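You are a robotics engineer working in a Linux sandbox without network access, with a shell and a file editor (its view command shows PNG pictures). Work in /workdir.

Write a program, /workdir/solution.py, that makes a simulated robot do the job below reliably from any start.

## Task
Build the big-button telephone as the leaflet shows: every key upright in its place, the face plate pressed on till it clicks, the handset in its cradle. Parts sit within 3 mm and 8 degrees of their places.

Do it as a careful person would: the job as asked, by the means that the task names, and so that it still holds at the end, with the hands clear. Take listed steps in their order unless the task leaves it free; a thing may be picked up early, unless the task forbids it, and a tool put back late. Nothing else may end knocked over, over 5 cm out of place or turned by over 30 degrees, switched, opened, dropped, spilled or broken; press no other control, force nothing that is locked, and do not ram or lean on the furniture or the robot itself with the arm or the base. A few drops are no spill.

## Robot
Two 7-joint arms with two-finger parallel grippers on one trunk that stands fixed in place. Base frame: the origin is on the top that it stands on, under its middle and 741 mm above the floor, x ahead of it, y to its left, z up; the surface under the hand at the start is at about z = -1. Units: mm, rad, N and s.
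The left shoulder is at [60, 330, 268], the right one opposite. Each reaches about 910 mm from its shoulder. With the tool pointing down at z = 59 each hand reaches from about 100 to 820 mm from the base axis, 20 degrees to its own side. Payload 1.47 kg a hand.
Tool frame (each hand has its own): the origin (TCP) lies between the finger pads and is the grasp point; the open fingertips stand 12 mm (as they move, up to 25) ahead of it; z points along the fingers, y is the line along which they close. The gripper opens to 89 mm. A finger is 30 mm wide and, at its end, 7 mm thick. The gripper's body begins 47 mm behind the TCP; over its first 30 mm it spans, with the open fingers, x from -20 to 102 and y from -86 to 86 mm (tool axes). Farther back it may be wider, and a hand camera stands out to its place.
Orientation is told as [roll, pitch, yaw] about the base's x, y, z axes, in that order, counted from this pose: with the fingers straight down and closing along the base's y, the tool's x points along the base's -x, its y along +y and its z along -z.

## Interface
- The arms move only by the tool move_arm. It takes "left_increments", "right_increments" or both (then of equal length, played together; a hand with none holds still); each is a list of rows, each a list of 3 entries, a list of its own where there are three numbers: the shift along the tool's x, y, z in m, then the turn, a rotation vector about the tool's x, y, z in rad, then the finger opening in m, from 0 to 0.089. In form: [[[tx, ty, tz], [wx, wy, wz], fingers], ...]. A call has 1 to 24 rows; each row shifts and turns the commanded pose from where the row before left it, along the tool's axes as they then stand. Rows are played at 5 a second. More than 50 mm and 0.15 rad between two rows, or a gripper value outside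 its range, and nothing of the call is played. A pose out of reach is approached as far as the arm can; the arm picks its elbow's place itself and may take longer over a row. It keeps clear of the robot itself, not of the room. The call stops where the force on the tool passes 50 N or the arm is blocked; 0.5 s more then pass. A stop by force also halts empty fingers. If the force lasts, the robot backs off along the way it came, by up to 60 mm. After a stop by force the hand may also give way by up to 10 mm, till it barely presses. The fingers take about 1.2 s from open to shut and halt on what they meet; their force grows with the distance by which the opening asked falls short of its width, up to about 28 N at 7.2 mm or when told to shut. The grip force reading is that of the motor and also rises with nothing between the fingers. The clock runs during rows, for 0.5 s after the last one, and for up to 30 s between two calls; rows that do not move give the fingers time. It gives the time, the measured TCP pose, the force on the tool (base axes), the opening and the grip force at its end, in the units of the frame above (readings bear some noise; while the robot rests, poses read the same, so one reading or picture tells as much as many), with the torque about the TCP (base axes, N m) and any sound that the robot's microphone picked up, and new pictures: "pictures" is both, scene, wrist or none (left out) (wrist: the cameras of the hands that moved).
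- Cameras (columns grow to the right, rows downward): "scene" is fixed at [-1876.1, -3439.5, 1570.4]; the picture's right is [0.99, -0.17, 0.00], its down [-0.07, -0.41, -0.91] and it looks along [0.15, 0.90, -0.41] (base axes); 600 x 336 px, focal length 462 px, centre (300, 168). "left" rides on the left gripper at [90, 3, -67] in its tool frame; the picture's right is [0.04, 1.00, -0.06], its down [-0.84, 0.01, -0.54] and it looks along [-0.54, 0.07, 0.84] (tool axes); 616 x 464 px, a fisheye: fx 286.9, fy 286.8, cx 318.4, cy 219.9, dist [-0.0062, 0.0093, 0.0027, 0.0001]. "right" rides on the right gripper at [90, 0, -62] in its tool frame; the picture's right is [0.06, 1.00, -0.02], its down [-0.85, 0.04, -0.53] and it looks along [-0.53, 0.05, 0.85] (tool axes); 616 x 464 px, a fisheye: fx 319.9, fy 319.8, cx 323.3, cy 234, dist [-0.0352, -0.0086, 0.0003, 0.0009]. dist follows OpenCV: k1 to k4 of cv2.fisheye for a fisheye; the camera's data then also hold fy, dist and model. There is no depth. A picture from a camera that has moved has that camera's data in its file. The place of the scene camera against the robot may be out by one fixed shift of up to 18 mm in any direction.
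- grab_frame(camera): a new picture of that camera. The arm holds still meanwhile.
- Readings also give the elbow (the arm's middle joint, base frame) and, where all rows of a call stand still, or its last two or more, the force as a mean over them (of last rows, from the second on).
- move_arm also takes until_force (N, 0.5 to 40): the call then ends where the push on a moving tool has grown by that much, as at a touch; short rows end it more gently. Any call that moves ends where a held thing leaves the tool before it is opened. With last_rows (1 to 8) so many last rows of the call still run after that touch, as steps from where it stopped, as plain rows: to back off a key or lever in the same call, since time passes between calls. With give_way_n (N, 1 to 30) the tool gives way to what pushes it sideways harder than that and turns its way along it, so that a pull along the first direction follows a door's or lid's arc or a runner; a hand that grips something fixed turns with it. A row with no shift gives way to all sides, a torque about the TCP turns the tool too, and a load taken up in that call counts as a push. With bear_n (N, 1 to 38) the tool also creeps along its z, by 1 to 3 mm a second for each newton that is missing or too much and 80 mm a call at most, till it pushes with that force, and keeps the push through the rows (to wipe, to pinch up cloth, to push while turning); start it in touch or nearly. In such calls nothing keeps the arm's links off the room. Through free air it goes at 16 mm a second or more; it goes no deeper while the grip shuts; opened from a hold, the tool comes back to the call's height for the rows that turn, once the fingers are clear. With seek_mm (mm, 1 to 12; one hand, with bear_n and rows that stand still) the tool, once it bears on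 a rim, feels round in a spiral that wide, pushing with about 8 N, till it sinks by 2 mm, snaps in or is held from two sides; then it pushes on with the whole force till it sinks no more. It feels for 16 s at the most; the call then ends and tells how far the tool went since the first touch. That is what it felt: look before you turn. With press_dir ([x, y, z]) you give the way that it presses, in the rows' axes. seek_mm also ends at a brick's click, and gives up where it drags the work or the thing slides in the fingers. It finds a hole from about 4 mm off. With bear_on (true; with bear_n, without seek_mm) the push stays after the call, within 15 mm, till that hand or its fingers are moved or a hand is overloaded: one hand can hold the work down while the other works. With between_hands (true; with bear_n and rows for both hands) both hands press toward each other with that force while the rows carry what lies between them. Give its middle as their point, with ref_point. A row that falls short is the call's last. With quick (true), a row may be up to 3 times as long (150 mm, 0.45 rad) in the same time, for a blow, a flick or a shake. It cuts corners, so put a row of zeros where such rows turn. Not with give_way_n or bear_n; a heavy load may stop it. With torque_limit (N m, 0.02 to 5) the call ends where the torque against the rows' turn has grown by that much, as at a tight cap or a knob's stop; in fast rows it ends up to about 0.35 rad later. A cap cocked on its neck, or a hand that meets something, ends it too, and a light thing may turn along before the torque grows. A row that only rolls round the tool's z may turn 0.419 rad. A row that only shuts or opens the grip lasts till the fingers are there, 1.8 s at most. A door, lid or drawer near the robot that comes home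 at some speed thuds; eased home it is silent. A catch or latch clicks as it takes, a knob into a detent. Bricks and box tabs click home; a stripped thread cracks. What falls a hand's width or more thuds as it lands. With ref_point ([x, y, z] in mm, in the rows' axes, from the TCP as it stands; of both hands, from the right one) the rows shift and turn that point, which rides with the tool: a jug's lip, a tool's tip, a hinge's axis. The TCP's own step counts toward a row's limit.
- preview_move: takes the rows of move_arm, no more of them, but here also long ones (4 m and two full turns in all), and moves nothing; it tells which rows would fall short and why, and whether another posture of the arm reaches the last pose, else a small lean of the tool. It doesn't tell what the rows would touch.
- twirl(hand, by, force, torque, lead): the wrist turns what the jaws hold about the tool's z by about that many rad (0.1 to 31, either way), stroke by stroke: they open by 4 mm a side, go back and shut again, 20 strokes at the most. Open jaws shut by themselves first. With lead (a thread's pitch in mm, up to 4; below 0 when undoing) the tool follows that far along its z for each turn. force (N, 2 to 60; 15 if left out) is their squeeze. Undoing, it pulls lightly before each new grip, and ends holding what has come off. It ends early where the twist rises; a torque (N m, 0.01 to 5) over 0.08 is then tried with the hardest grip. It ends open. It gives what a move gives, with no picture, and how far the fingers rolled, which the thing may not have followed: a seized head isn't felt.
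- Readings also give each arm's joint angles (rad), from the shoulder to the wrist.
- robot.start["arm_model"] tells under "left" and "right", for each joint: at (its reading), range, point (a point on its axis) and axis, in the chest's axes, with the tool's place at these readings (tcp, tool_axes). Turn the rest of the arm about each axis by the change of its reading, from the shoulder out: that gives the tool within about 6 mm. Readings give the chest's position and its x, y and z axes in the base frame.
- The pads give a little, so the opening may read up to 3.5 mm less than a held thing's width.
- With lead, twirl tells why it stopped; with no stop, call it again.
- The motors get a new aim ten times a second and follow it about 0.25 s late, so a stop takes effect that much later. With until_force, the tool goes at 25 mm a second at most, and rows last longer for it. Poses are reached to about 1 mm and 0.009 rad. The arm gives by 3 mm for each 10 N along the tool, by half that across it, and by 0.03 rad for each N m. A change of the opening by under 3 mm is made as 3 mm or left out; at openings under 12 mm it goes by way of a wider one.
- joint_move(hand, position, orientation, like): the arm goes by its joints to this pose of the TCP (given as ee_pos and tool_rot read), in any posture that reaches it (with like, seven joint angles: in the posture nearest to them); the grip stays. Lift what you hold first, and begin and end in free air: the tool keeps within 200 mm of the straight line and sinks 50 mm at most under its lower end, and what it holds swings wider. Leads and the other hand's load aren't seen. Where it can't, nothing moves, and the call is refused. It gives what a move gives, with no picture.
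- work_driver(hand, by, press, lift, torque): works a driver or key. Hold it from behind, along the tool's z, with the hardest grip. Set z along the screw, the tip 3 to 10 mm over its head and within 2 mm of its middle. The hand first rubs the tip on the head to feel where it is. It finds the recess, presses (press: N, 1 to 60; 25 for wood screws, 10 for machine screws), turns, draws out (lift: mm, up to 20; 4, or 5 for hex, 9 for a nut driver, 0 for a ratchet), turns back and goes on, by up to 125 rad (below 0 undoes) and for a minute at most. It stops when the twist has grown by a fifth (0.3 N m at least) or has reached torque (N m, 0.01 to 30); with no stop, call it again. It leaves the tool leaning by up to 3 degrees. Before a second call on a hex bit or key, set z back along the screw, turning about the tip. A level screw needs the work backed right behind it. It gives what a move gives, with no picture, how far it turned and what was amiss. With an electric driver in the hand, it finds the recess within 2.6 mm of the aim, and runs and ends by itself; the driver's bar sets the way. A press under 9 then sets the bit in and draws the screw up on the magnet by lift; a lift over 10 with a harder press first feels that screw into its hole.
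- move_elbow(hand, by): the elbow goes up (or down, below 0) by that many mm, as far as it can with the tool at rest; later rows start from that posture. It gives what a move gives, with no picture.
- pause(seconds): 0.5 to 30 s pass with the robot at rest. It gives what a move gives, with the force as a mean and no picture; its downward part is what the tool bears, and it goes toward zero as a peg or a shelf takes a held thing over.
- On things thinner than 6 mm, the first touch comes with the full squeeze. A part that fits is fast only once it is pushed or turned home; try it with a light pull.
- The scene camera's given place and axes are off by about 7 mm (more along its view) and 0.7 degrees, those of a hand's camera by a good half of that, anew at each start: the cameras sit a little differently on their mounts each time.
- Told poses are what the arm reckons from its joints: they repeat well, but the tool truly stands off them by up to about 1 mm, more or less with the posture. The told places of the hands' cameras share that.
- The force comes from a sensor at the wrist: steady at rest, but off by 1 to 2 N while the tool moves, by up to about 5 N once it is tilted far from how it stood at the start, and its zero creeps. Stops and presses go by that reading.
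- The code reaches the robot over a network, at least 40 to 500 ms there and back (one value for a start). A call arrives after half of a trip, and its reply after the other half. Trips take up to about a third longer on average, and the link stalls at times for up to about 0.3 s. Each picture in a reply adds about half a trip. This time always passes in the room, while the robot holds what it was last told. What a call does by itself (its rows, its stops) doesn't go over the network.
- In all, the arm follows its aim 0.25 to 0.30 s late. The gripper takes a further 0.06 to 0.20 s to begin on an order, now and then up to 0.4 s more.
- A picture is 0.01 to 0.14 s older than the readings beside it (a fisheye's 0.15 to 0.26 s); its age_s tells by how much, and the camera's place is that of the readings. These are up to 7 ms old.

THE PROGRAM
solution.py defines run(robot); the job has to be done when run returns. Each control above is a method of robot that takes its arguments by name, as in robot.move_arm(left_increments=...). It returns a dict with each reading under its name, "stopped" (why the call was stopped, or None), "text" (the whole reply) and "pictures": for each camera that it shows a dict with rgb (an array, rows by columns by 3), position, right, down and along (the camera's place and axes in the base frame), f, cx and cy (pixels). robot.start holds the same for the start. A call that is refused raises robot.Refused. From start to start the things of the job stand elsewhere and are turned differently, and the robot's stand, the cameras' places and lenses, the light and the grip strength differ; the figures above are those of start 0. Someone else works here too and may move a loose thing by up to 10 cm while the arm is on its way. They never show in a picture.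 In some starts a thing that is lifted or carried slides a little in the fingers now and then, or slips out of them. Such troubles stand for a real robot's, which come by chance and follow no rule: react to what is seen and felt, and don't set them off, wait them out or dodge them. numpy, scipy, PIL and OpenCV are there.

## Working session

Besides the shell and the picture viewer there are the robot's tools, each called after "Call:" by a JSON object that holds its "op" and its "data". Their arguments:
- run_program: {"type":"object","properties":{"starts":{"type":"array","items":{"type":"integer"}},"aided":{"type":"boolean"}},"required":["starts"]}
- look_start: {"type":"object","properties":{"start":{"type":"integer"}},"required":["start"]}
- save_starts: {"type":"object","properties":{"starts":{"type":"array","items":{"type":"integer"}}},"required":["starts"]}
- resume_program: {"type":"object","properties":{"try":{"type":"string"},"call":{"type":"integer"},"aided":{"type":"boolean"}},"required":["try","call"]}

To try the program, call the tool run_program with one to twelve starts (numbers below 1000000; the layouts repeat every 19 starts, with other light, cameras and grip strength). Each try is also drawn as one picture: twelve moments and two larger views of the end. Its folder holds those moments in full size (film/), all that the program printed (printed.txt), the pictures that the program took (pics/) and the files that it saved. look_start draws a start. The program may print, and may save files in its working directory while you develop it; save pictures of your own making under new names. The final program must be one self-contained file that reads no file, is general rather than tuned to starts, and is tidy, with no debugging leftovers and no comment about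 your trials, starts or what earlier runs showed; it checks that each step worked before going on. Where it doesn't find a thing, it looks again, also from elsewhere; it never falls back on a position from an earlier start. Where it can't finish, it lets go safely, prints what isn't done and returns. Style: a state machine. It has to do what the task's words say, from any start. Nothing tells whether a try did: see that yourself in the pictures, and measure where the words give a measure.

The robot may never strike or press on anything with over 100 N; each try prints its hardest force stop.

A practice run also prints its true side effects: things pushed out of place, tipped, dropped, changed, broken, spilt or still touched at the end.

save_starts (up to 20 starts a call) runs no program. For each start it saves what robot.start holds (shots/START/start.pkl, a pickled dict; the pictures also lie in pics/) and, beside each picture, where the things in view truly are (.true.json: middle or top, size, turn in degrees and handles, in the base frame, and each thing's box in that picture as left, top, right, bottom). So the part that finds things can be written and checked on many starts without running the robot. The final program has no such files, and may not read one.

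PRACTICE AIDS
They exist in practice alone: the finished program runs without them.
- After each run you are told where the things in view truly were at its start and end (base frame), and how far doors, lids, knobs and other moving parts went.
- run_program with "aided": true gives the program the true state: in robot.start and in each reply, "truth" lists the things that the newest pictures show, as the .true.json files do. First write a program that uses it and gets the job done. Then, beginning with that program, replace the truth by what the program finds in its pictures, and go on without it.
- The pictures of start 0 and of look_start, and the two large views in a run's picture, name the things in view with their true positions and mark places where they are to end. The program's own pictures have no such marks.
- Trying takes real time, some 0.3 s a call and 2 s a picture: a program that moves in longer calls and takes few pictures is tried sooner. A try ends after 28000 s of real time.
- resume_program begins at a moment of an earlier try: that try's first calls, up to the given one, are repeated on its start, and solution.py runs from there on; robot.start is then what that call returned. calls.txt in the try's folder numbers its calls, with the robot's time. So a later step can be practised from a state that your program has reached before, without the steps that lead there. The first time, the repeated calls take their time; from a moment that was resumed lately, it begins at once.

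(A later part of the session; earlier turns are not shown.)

```bash
cd /workdir && sed -n 600,1080p solution.py
```

```text
    @classmethod
    def find(cls, view):
        """Searches an overview picture for the housing. Gives None if it does not show."""
        found = []
        for pose, scale in find_outlines(view, cls.EDGES, Pose().raised(cls.SIZE[2] + 4),
                                         np.radians(np.arange(0, 360, 3.0)), 4.0, 3, (0.94, 0.98, 1.02, 1.06)):
            housing = cls(pose, scale)
            found.append((housing.refit([view], (10, 10, 0.01, 0.1, 0.05), (10, 6, 4, 2)), housing))
        share, housing = max(found, key=lambda entry: entry[0])
        return housing if share > 0.5 else None

    def edges_in(self, view, blocks):
        return self.EDGES[view.sees(self.pose(self.scale * self.EDGES[:, :3]), blocks)]

    def refit(self, views, leeway, radii, mount_leeway=(0.0, 0.0), blocks=(), least_share=0.0):
        """Fits the place, turn and size of the housing, and the error of the camera's mount, to the views."""
        arm = views[0].arm
        models = [self.edges_in(view, blocks) for view in views]
        if min(map(len, models)) < 40:
            return 0.0

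        def arrange(unknowns):
            mount_error = arm.mount_error @ Pose(unknowns[5:8], turn(unknowns[8:]))
            return (self.pose.moved(unknowns[:3], unknowns[3] * UP), self.scale + unknowns[4],
                    [view.told @ mount_error for view in views])

        unknowns, shares = fit_edges(views, models, arrange, np.r_[leeway, np.repeat(mount_leeway, 3)], radii)
        if min(shares) >= least_share:
            self.pose, self.scale, cameras = arrange(unknowns)
            arm.mount_error = views[0].told.inverse() @ cameras[0]
        return min(shares)

    @property
    def floor(self):
        """The height of the mat that the housing stands on."""
        return self.pose.p[2] - self.scale * self.SIZE[2]

    def block(self, corners):
        return Box(*(self.scale * np.array(corners)), self.pose)

    def solids(self):
        """The blocks of the body, less its pockets."""
        return [self.block(corners) for corners in self.SOLIDS]

    def spot(self, point):
        """The frame, with the housing's axes, at a point of its drawing."""
        return self.pose @ Pose(self.scale * np.asarray(point))



# --------------------------------------------------------------------------- the parts

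TILTS = [np.zeros(3)] + [0.4 * spin(k * np.pi / 3)[0] for k in range(6)]
MOST_TILT = 0.8
MOST_LEAN = 0.25
PLAIN = (-0.22, 0.12), (-0.15, 0.35)


class Part:
    """A loose part. Its frame lies in the middle of its underside; the sizes of each kind are for scale 1.

    SEAT, ENTRY       its place in the housing's frame, and the height over that at which it begins to go in
    TURNS             the turns that leave it looking as it did
    EDGES, FACE       the edges that it is found by, and the height of the main ones
    RAISED            blocks that stand on its face
    LIES_AT           the height of its underside over the mat when it lies loose
    PALE, TINTS       whether it shows light, and bounds on how much greener than red and than blue it is
    CERTAIN, SHOWING  the share of its edges that has to fit where it lies loose, and in its seat
    GRIPS             for each grip the tool's yaw, the x and y between the fingertips, and the width between them
    GRIP_LEVEL        the height that the fingertips come down to
    ROLLS             turns that it may take as it drops, each with a spot and width to pinch along that turn's axis
    CHATTERS          whether it chatters when it is clamped while it still rests on the mat
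    HOVER, RELEASE    from where over its seat it is measured against the housing, and how high over it it is let go
    PRESS, CLICKS     the spot where it is pushed home with the fingers' opening for that, and whether it clicks then
    """

    SIZE = SEAT = ENTRY = FACE = EDGES = GRIPS = GRIP_LEVEL = PRESS = TINTS = None
    TURNS = (0.0, np.pi)
    RAISED = ROLLS = ()
    LIES_AT = RELEASE = WEIGHT = 0.0
    HOVER = (0.0, 0.0, 22.0)
    CLICKS = CHATTERS = PALE = False
    CERTAIN, SHOWING = 0.8, 0.55

    def __init__(self, name, scale):
        self.name, self.scale, self.size = name, scale, scale * np.array(self.SIZE)
        self.grip_depth = self.size[2] - scale * self.GRIP_LEVEL
        self.pose, self.certainty = None, 0.0
        self.handled = self.seated = self.tumbled = False
        self.least_certainty, self.misses = self.CERTAIN, []
        self.failed_grasps, self.presses = [], 0

    def forget(self):
        self.pose, self.certainty, self.tumbled = None, 0.0, False

    def is_ruled_out(self, pose):
        """Tells whether the part was twice thought to be there, and was not."""
        return sum(norm((pose.p - miss)[:2]) < 15 for miss in self.misses) >= 2

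    def shows_face(self, eye):
        return eye[2] - self.FACE > 0.25 * norm(eye)

    def edges(self, eye):
        hidden = [Box(*corners).hides(eye, self.EDGES[:, :3], -0.3) for corners in self.RAISED]
        return self.EDGES[~np.any(hidden, axis=0)] if hidden else self.EDGES

    def blocks(self, pose):
        x, y, z = self.SIZE
        body = (-x / 2, -y / 2, 0), (x / 2, y / 2, self.FACE if self.RAISED else z)
        return [Box(*(self.scale * np.array(corners)), pose) for corners in (body, *self.RAISED)]

    def lowest(self, pose):
        return self.blocks(pose)[0].corners[:, 2].min()

    def holds(self):
        """Ways to pinch the part where it lies, as (tool's pose, width, drawback, whether the hold is a rough one)."""
        for (yaw, x, y, width), flip, lean in itertools.product(self.GRIPS, (0.0, np.pi), LEANS):
            spot, width = self.scale * np.array([x, y, self.GRIP_LEVEL]), self.scale * width
            drawback = 12 * abs(lean) + norm(np.subtract((x, y), self.GRIPS[0][1:3])) / 5
            yield self.pose @ pinch(spot, yaw + flip, lean, width), width, drawback, abs(lean) > MOST_LEAN
        for (roll, spot, width), yaw in itertools.product(self.ROLLS, self.TURNS):
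            frame = self.pose @ Pose(R=spin(yaw)) @ Pose(self.scale * np.array(spot), turn(roll).T)
            along_axis, width = np.arctan2(-roll[0], roll[1]), self.scale * width
            if frame.tilt < MOST_TILT:
                for flip, lean in itertools.product((0.0, np.pi), LEANS):
                    yield frame @ pinch(np.zeros(3), along_axis + flip, lean, width), width, 3 * abs(lean), True

    def fit(self, pose, views, leeway, reach, axes=np.eye(3), blocks=()):
        """Fits a pose, whose edges may be `reach` mm out, to the views. Gives it with the least share that fits.

        `leeway` tells how far the part may be shifted along the axes and turned about them.
        The told place of each earlier view may be a little out against that of the last.
        """
        models, pivot = [], pose(self.scale * self.FACE * UP)
        for view in views:
            edges = self.edges(pose.local(view.camera.p) / self.scale)
            models.append(edges[view.sees(pose(self.scale * edges[:, :3]), blocks)])
            if len(models[-1]) < 0.3 * len(edges):
                return pose, 0.0
        cameras, leeway = [view.camera for view in views], np.r_[leeway, [0.3] * 3 * (len(views) - 1)]

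        def arrange(unknowns):
            motion = Pose(pivot + axes @ unknowns[:3], turn(axes @ unknowns[3:6])) @ Pose(-pivot)
            earlier = [Pose(camera.p + shift, camera.R) for camera, shift in zip(cameras, unknowns[6:].reshape(-1, 3))]
            return motion @ pose, self.scale, earlier + cameras[-1:]

        sharpness, best = max(view.pixels_per_mm(pivot) for view in views), (pose, 0.0)
        for widest in (reach / 3, reach):
            radii = np.maximum(np.ceil(widest * sharpness * 0.65 ** np.arange(6)), 2)
            unknowns, shares = fit_edges(views, models, arrange, leeway, radii)
            if min(shares) > best[1] + 0.02:
                best = arrange(unknowns)[0], min(shares)
        return best

    def measure(self, views):
        """Where the part lies by two views. A tilt too small to be told from none is taken for none."""
        pose = self.pose
        for reach in (6.0, 3.0):
            pose, share = self.fit(pose, views, (5, 5, 6, 0.2, 0.2, 0.1), reach)
        if pose.tilt * self.size.max() < 2.4:
            face = Pose().raised(self.scale * self.FACE)
            level = Pose(pose(face.p), spin(pose.yaw)) @ face.inverse()
            return self.fit(level, views, (5, 5, 6, 1e-5, 1e-5, 0.1), 1.0)
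        return pose, share

    def settle(self, rough, view, tilts=TILTS):
        """Fits a roughly known pose to a view, trying these tilts as long as it fits badly."""
        reach, face = 4 + self.size.max() / 15, Pose(rough(self.scale * self.FACE * UP))
        best = self.fit(rough, [view], (10, 10, 4, 0.06, 0.06, 0.2), reach)
        for tilt in tilts:
            if best[1] > 0.88:
                break
            pose = face.moved(0.0, tilt) @ face.inverse() @ rough
            for _ in range(2):
                pose, share = self.fit(pose, [view], (10, 10, 8, 0.3, 0.3, 0.2), reach)
            if share > best[1] + 0.05 and (pose @ rough.inverse()).tilt < MOST_TILT:
                best = pose, share
        return best

    def search(self, view, floor, tilts, rest=Pose()):
        """Looks all over a view for this part, lying as in `rest`. Gives (pose, certainty), the likeliest first."""
        found, outline = [], placed_edges(self.edges(rest.local(1e3 * UP)), rest, self.scale)
        face = np.median(outline[:, 2])
        spacing, radius = max(self.size.max() / 60, 1.3), self.size.max() / 2
        yaws = np.arange(0, 2 * np.pi / (1 if rest.tilt else len(self.TURNS)), 1.5 * spacing / radius)
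        plane = Pose().raised(floor + self.LIES_AT + face - self.lowest(rest))
        for pose, _ in find_outlines(view, outline, plane, yaws, spacing, 5):
            pose, share = self.settle(pose.raised(-face) @ rest, view, tilts)
            if view.sees(pose(rest.local(outline[:, :3]))).mean() > 0.7:
                found.append((self.right_way_round(view, pose), share - self.colour_misfit(view, pose)))
        return sorted(found, key=lambda entry: -entry[1])

    def right_way_round(self, view, pose):
        """The pose, turned as the print on the part tells where its edges do not."""
        return pose

    def colour_misfit(self, view, pose):
        """How far the colour of the part's face is from an even one within its TINTS; of its back, from a PLAIN one."""
        plain = pose.tilt > MOST_TILT and (self.PALE or not self.shows_face(pose.local(view.camera.p)))
        depth, share, tints = (6.0, 0.28, PLAIN) if plain else (0.0, 0.36, self.TINTS)
        top = plane_grid(pose @ Pose((self.size - depth) * UP), *share * self.size[:2], 2.5)
        red, green, blue = np.log(np.maximum(view.colours(top)[view.sees(top)], 0) + 10).T
        if not tints or not len(green):
            return 0.0
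        excesses = [np.std(green) - 0.17, plain * (np.log(0.75 * np.median(view.rgb[..., 1]) + 10) - np.median(green))]
        for tint, (low, high) in zip((green - red, green - blue), tints):
            excesses += [low - np.median(tint), np.median(tint) - high, 3 * (np.std(tint) - 0.05)]
        return 3 * max(0.0, *excesses)


class Board(Part):
    SIZE, FACE, LIES_AT, WEIGHT = (105.9, 51.7, 10.0), 1.7, 7.0, 0.3
    SEAT, ENTRY, SHOWING = Housing.BOARD_POCKET - 11.4 * UP, 11.4, 0.35
    TURNS, PALE = (0.0,), True
    RAISED = [((-36.4, -16.3, 1.7), (36.4, 16.3, 10.0))]
    GRIPS, GRIP_LEVEL = [(0.0, 0.0, 0.0, 32.6)], 3.2
    PRESS = (0.0, 0.0, 10.0), 23.0
    EDGES = np.vstack([rectangle_edges(FACE * UP, SIZE, LESS_GREEN, 2.5),
                       rectangle_edges(10.0 * UP, (72.7, 32.7), ANY_CHANGE, 8.0),
                       circle_edges(np.array([45.2, 13.4, 9.8]), 3.8, LESS_BLUE, 10),
                       circle_edges(np.array([-45.2, -13.4, 9.8]), 3.8, LESS_BLUE, 10)])
    CHIPS = np.array([(-28.8, 21.0, FACE), (47.4, -8.7, FACE), (22.5, 0.6, FACE), (17.1, -22.2, FACE)])

    def right_way_round(self, view, pose):
        return max((pose, pose @ Pose(R=spin(np.pi))),
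                   key=lambda turned: np.sum(view.colours(turned(self.scale * self.CHIPS)) @ LESS_GREEN))


class Speaker(Part):
    SIZE, FACE = (34.4, 34.4, 11.0), 11.0
    SEAT, ENTRY = Housing.SPEAKER_RING, 3.8
    TURNS = tuple(np.arange(12) * np.pi / 6)
    GRIPS, GRIP_LEVEL = [(yaw, 0.0, 0.0, 34.2) for yaw in TURNS[:6]], 4.5
    ROLLS = [((np.pi / 2, 0, 0), (0.0, -8.0, 5.5), 34.2), ((np.pi, 0, 0), (0.0, 0.0, 9.0), 34.2)]
    PRESS, CERTAIN = ((0.0, 0.0, FACE), 18.0), 0.87
    EDGES = np.vstack([circle_edges(FACE * UP, 17.2, DARKER), circle_edges(FACE * UP, 15.2, LIGHTER),
                       circle_edges(FACE * UP, 4.3, DARKER, 16)])
    RIMS = np.array([spin(k * np.pi / 8) @ (17.3, 0.0, z) for k in range(16) for z in (0.3, 10.7)])

    def edges(self, eye):
        rims = self.RIMS[::2] if eye[2] < -0.6 * norm(eye) else self.RIMS
        return self.EDGES if self.shows_face(eye) else outline_edges(rims, 0.0, eye, ANY_CHANGE, 2.0)


class Display(Part):
    SIZE, FACE = (66.9, 26.8, 17.3), 17.3
    SEAT, ENTRY = Board.SEAT + Board.FACE * UP, 8.3
    GRIPS, GRIP_LEVEL = [(0.0, x, 0.0, 26.8) for x in (0.0, -22.0, 22.0)], 9.5
    ROLLS = [((np.pi / 2, 0, 0), (0.0, -2.0, 11.0), 66.9), ((np.pi, 0, 0), (0.0, 0.0, 12.0), 66.9)]
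    PRESS = (0.0, 0.0, FACE), 13.0
    PALE, CERTAIN, TINTS = True, 0.68, ((-0.2, 0.17), (0.05, 0.42))
    EDGES = np.vstack([rectangle_edges(FACE * UP, SIZE, ANY_CHANGE, 2.0),
                       rectangle_edges(FACE * UP, (61.6, 21.2), LESS_YELLOW, 2.5)])

    def edges(self, eye):
        """Close under the hand the shiny frame mirrors the fingers, so that any colour may show on it."""
        if not self.shows_face(eye):
            corners = self.blocks(Pose())[0].corners / self.scale
            facing = corners[:, 1] * eye[1] > 0 if abs(eye[1]) > -eye[2] else corners[:, 2] < 1
            return outline_edges(corners[facing], 0.0, eye, ANY_CHANGE, 2.0)
        return self.EDGES if eye[2] > 130 else self.EDGES * (np.arange(12) < 9)


class Plate(Part):
    SIZE, FACE, LIES_AT, WEIGHT = (121.4, 175.3, 16.2), 3.0, 6.0, 0.8
    SEAT, ENTRY = np.array([33.7, 0.35, 0.0]), 13.0
    TURNS = (0.0,)
    RAISED = [((-43.0, 21.2, 3.0), (43.0, 34.8, 16.2))]
    GRIPS, GRIP_LEVEL = [(0.0, 0.0, 28.0, 13.6)], 5.8
    PRESS = (0.0, 28.0, 16.2), 0.0
    CLICKS = CHATTERS = True
    EDGES = np.vstack([rectangle_edges(FACE * UP, SIZE, ANY_CHANGE),
                       rectangle_edges(np.array([0.0, 54.6, FACE]), (69.0, 28.9), LIGHTER)]
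                      + [rectangle_edges(np.array([32.0 * i, 3.6 - 25.0 * j, 3.0]), (27.1, 20.4), LIGHTER, 7.0)
                         for i in (-1, 0, 1) for j in range(4)])


class Handset(Part):
    SIZE, FACE, WEIGHT = (46.0, 178.0, 40.0), 34.0, 1.5
    SEAT, ENTRY = Housing.SPEAKER_RING - 7.7 * UP, 7.7
    GRIPS, GRIP_LEVEL = [(np.pi / 2, 0.0, y, 46.0) for y in (0.0, -20.0, 20.0)], 20.0
    ROLLS = [((0, np.pi / 2, 0), (-6.0, 63.5, 2.0), 49.0), ((0, np.pi / 2, 0), (-6.0, -63.5, 2.0), 49.0),
             ((0, np.pi, 0), (0.0, 63.5, 16.0), 49.0)]
    HOVER, PRESS = (-70.0, 0.0, 30.0), ((0.0, 0.0, 40.0), 20.0)
    PALE, CERTAIN, TINTS = True, 0.9, PLAIN
    CORE = np.array([(x, end * y, z) for x in (-21, 21) for end in (-1, 1)
                     for y, z in ((0.5, 38.0), (73.0, 34.0), (87.0, 22.0), (86.0, 2.0))])

    def edges(self, eye):
        edges = outline_edges(self.CORE, 2.0, eye, ANY_CHANGE, 3.0)
        return edges[(edges[:, 2] > 15) | (abs(edges[:, 1]) > 46)]


LEGENDS = """\
                   |                   |        ..         |          ...      |                   |                   |
       .+++:       |      .:+++:.      |      :++++:.      |         .+++:     |    .:++:++++:     |       :::::.      |
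     .:####:       |     :+#####+:     |    .+######+.     |        .+###:     |    .########+     |     .:#####+.     |
    .+#####:       |    .+##+++##+.    |    :###+:+##+     |        :####:     |    .##++++++:     |     :###++##:     |
    .##:+##:       |    :##+. .+##.    |    :##:  :##+.    |       .#####:     |    :##+           |    .+#+. .+#:     |
    .:. +##:       |    .:+:   +##:    |    .::.  .##+.    |      .+#++##:     |    :##:           |    :##:   ..      |
        +##:       |          .+##.    |        ..:##+     |      :##::##:     |    :##+:++:.      |    :##:.::.       |
        +##:       |         .+##+.    |       :+###+.     |     .##: :##:     |    :#######+:     |    +##+####+.     |
        +##:       |        .+##+.     |       :###+:      |    .+#+. :##:     |    :###++###+.    |    +####+###+.    |
        +##:       |       .+##+:      |       .:++##+     |    :##.  :##:     |    :++:. .+##:    |    +##+..:+##.    |
        +##:       |      :+##+.       |          .+##.    |   .+#+:::+##+:.   |           +##:    |    :##:   +##:    |
        +##:       |     :+##:.        |    :::    +##:    |   :###########:   |     ..    :##:    |    :##:   +##:    |
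        +##:       |    .+##:.         |   .+##:  .+##:    |   .++++++####+.   |    +#+.  .+##:    |    :##+. .+##:    |
    ..::+##:::.    |    :###+:++::.    |    :###+++##+.    |    ......+##:.    |    +##+::+##+.    |    .+##+:+##+.    |
    :#########+    |    +#########:    |    .+######+:     |          :##:     |    .+######+:     |     .+######:     |
    .+##+##+##+    |    :+++++++++:    |      :++++:.      |          :++:     |     .:+##++.      |      .++##+:      |
      .. ......    |     ..........    |        ...        |           ..      |       ....        |        ...        |
                   |    :: .::. .::.   |   .::..::..:::.   |    .:::... ...    |    .:.......      |  .:..:.:....::.   |
                   |   .:+.:+:::::..   |   ::.::::..::.    |    ::...::::::    |     :::::.::      |  :+::+:+::::::+.  |
   .++++++++++:    |   :++::+:+:+.     |   :: ::+:..+::.   |    ::.::++++::    |     ::++:.::      |  .+::+::::::..:.  |
    .:.::.::::.    |   :::::::+:+::.   |   :+:::::..:..    |    :::+:+::+::    |   .::::::::+..    |  .:+:::::+::..:.  |
                   |   :..:.:::..::.   |   .::...:...      |    .:::.:..::.    |   .::.:..::++:    |  ..:.:...:..::.   |
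                   |                   |                   |                   |                   |                   |
                   |         .         |                   |                   |                   |        .    .     |
    :+++++++++:    |      ::+++:.      |      .:+++:       |                   |      .:+++:.      |       :+.  :+.    |
    :#########+    |     :######+:     |     :######+      |                   |     .+#####+.     |       +#. .+#.    |
    :+++++++##:    |    .###::+##+.    |    .###+++##:     |        ..         |    .+##+++##:     |      .++. .#+     |
          .+#+.    |    :##+  .+##.    |    :##+. :##+.    |        +#.        |    .##+. :##+.    |     ..#+. :#+     |
          :##:     |    :##+  .+##.    |    +##:   +##.    |      :++#++.      |    :##:  .+##.    |    :++##++###+.   |
         .##+.     |    .+#+. :##+.    |    +##:   +##:    |      :####+.      |    :##:   +##:    |    +###++###++.   |
         +##:      |     :+##+##+.     |    :##+  .+##:    |      .+###.       |    +##:   +##:    |     .+#. .++.     |
        :##+       |     .+#####+.     |    :###+:+###:    |      .#++#:       |    +##:   +##:    |     .++  .#+      |
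       .+##.       |    .+#+:::##+.    |     +#####+##:    |       :..:.       |    +##:   +##:    |     :#+. :#+.     |
       :##+.       |    :##:   +##:    |      :+++:+##:    |                   |    :##:   +##:    |   .+###++###+:    |
       +##:        |    +##:   :##:    |           +##.    |                   |    :##:  .+##.    |   .+##+++##++:    |
      .+##.        |    +##:   +##:    |    .++:  :##+.    |                   |    .##+. .##+.    |    .++. .#+..     |
      .##+.        |    :##+:.:###:    |    .###::+##:     |                   |     +##+:+##:     |    .#+  .#+       |
      :##+         |    .+#######:     |     :######+.     |                   |     .+#####+.     |    :#:  :#:       |
      :##+         |     .:+++++:.     |      :++++:.      |                   |      .++++:.      |    :+.  :+.       |
       ...         |        ...        |         .         |                   |        ...        |     .    .        |
   .:.........:.   |   .::::. ::. ..   |...:..:......:..:: |                   |        ..         |                   |
  .::::::::::::.   |    :+.+:.+:+.:.   |.::+::::+:.:::..:: |     .. ..  ..     |       .:+:        |     ..........    |
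  .+:::.::+:::::   |    :: :: :::::.   |.+::::.:+: .+: .:. |   .:+++++++++:    |       .:+:.       |    :+++++++++:    |
  .:. :::::.::::   |    :+ ::.+.:+:    | :+:+:.::: .:..::. |    ::::::::::.    |        .:.        |    .:::::::::.    |
       .:     .    |    .. .::: .:.    | ::.:...... . .:::.|                   |         .         |                   |
                   |                   |                   |                   |                   |                   |
"""


def legend_picture(number, spacing, half, yaw=0.0):
    """A key's legend on a square grid as that of plane_grid, and where on the grid the key's top is."""
    block, column = divmod(number, 6)
    lines = LEGENDS.splitlines()[23 * block:23 * block + 23][::-1]
    drawn = np.array([[" .:+#".index(mark) / 4 for mark in line[20 * column:20 * column + 19]] for line in lines])
    x, y, _ = plane_grid(Pose(R=spin(-yaw)), half, half, spacing).astype(np.float32).transpose(2, 0, 1)
    picture = cv2.remap(drawn.astype(np.float32), x / 0.75 + 9, y / 0.75 + 11, cv2.INTER_CUBIC)
    return picture, (abs(x) < 11.0) & (abs(y) < 8.0)


class Key(Part):
    SIZE, FACE = (25.9, 18.9, 13.2), 13.2
    ENTRY, CERTAIN = 9.8, 0.86
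    TURNS = (0.0,)
    GRIPS, GRIP_LEVEL = [(0.0, 0.0, 0.0, 19.0), (np.pi / 2, 0.0, 0.0, 26.0)], 7.1
    RELEASE, PRESS = 5.5, ((0.0, 0.0, FACE), 0.0)
    CORE = Box((-10.95, -7.45, 1.8), (10.95, 7.45, 11.1)).corners
    STEM = np.array([(-3.4, -2.3, -1.0), (3.4, 2.3, 9.5)])
    SKEWS, DEPTHS = (0.0, 0.35, -0.35, 0.7, -0.7), (15.0, 11.5, 9.5, 7.0, 4.5, 3.0)
    SIGNS = "123456789*0#"

    def __init__(self, number, scale):
        super().__init__(f"key {self.SIGNS[number]}", scale)
        row, column = divmod(number, 3)
        self.number, self.SEAT = number, Housing.KEYPAD + np.r_[Housing.KEY_PITCH * (column - 1, 1.5 - row), 0.8]
        picture = cv2.GaussianBlur(legend_picture(number, 0.1, 9.0)[0], (0, 0), 2)
        rims = cv2.findContours(np.uint8(picture > 0.45), cv2.RETR_LIST, cv2.CHAIN_APPROX_NONE)[0]
        x, y = np.vstack(rims)[::9, 0].T
        slope_y, slope_x = np.gradient(picture)
        inward = np.column_stack([slope_x[y, x], slope_y[y, x], 0 * x])
        bold = norm(inward, axis=1) > 0.048
        inward /= norm(inward, axis=1, keepdims=True)
        self.legend = np.column_stack([0.1 * x - 9, 0.1 * y - 9, 0 * x + self.FACE, np.cross(UP, inward), inward,
                                       np.tile(LIGHTER, (len(x), 1))])[bold]

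    def edges(self, eye):
        outline = outline_edges(self.CORE, 2.0, eye, LIGHTER, 1.4)
        return np.vstack([outline, self.legend]) if self.shows_face(eye) else outline

    def holds(self):
        """A key may lie any way up. Rough holds take what stands highest of it, even askew, with the pads upright."""
        if not self.tumbled:
            yield from (hold for hold in super().holds() if not hold[-1])
        surface = self.blocks(self.pose)[0].surface(2.0)
        sides = [(way * axis, size) for axis, size in zip(self.pose.R.T, self.size) for way in (1, -1)]
        for (axis, size), askew, depth in itertools.product(sides, self.SKEWS, self.DEPTHS):
            yaw, level = np.arctan2(-axis[0], axis[1]) + askew, surface[:, 2].max() - depth
            upper = surface[surface[:, 2] > level]
            if abs(axis[2]) > 0.6 or np.ptp(upper @ axis) < size - 0.1:
                continue
            x, y, _ = (upper @ spin(yaw)).T
            for lean, aside in itertools.product(LEANS, (0.0, 10.5, -10.5)):
                tool = pinch(spin(yaw) @ (x.mean() + aside, (y.min() + y.max()) / 2, level), yaw, lean, np.ptp(y))
                drawback = np.hypot(12 * askew, 22 * axis[2]) + 50 / depth + (4 + abs(aside)) * (abs(lean) + 0.3)
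                yield tool, np.ptp(y), drawback, True


class LegendReader:
    """Finds keys in a view and tells them apart by their legends."""

    SPACING, HALF, SHIFTS = 0.75, 13.5, 5
    YAWS = np.radians(np.arange(0, 360, 7.5))

    def __init__(self, scale):
        self.scale = scale
        drawn = [legend_picture(number, self.SPACING, self.HALF, yaw) for number in range(12) for yaw in self.YAWS]
        self.side = len(drawn[0][0])
        self.masks = np.array([mask.ravel() for _, mask in drawn[:len(self.YAWS)]], np.float32)
        bank = np.array([cv2.GaussianBlur(picture, (0, 0), 0.7) for picture, _ in drawn]).reshape(12, *self.masks.shape)
        bank = self.masks * (bank - ((bank * self.masks).sum(2) / self.masks.sum(1))[..., None])
        self.bank = bank / norm(bank, axis=2, keepdims=True)

    def read(self, view, top):
        """Reads a key's top that lies near the origin of the frame `top`.

        Gives (certainty, number, pose) for the best reading and for the best one the other way round.
        """
        spacing = self.SPACING * self.scale
        half = spacing * (self.side // 2 + self.SHIFTS)
        grey = view.colours(plane_grid(top, half, half, spacing)).min(2)
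        patches = np.lib.stride_tricks.sliding_window_view(grey - grey.mean(), (self.side, self.side))
        patches = patches.reshape(-1, self.side ** 2).T
        spread = self.masks @ patches ** 2 - (self.masks @ patches) ** 2 / self.masks.sum(1)[:, None]
        scores, readings = self.bank @ patches / np.sqrt(np.maximum(spread, 0) + 1000), []
        for _ in range(2):
            number, yaw, shift = np.unravel_index(scores.argmax(), scores.shape)
            y, x = np.array(divmod(shift, 2 * self.SHIFTS + 1)) - self.SHIFTS
            pose = top @ Pose((spacing * x, spacing * y, -self.scale * Key.FACE), spin(self.YAWS[yaw]))
            readings.append((float(scores.max()), int(number), pose))
            scores[:, np.cos(self.YAWS - self.YAWS[yaw]) > -0.9] = 0.0
        return readings

    def prints(self, view, floor):
        """The spots in a view that look like light print on a dark key."""
        grid = view.grid_on(Pose().raised(floor + self.scale * Key.FACE), self.scale)
        grey = np.maximum(view.colours(grid), 0).mean(2)
        ground = cv2.morphologyEx(grey, cv2.MORPH_OPEN, disc(9))
        likeness = cv2.GaussianBlur(grey - ground, (0, 0), 3.5) / (cv2.dilate(ground, disc(11)) + 10) * view.sees(grid)
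        return [grid[cell] for cell in peaks_of(likeness, 40, 12) if likeness[cell] > 0.18]

    def confirm(self, view, key, pose):
        """How well the legend that shows there agrees with a key in this pose."""
        for likeness, number, legend in self.read(view, pose @ Pose(key.size * UP)):
            if number == key.number and legend.R[:, 0] @ pose.R[:, 0] > 0.95:
                return likeness
        return 0.0

    def identify(self, view, spot, keys):
        """Gives (certainty, key, pose) for the key whose legend and outline fit best at a spot."""
        best = 0.0, None, None
        for tilts in (TILTS[:1], TILTS):
            pairs = sorted((self.read(view, Pose(spot, turn(tilt))) for tilt in tilts), key=lambda pair: -pair[0][0])
            clearest, _, pose = pairs[0][0]
            spot = pose(self.scale * Key.FACE * UP)
            for likeness, number, rough in itertools.chain(*pairs[:2]):
                key = keys[number]
                if likeness > max(0.7, clearest - 0.12) and view.sees(rough(key.scale * key.CORE[1::2])).all():
                    pose, share = key.settle(rough, view, TILTS[:1])
                    certainty = 0.3 * share + 0.7 * self.confirm(view, key, pose)
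                    if certainty > best[0]:
                        best = certainty, key, pose
            if best[0] > 0.935 or clearest < 0.5:
                break
        return best


# --------------------------------------------------------------------------- keys that have dropped

class Shades:
    """How light a view is round a spot; the blue of the mat and the green of the board count as light.

    Its darkness is +1 where it is dark and no known block explains that, and -1 where it is light.
    """

    def __init__(self, view, spot, half, dark_blocks, light_blocks):
        self.eye, self.grid = view.camera.p, plane_grid(Pose(spot), half, half, 1.0)
        red, green, blue = np.maximum(view.colours(self.grid), 0).transpose(2, 0, 1)
        lightness = green + 2 * np.maximum(blue - red, 0) + 2 * np.maximum(green - np.maximum(red, blue), 0)
```

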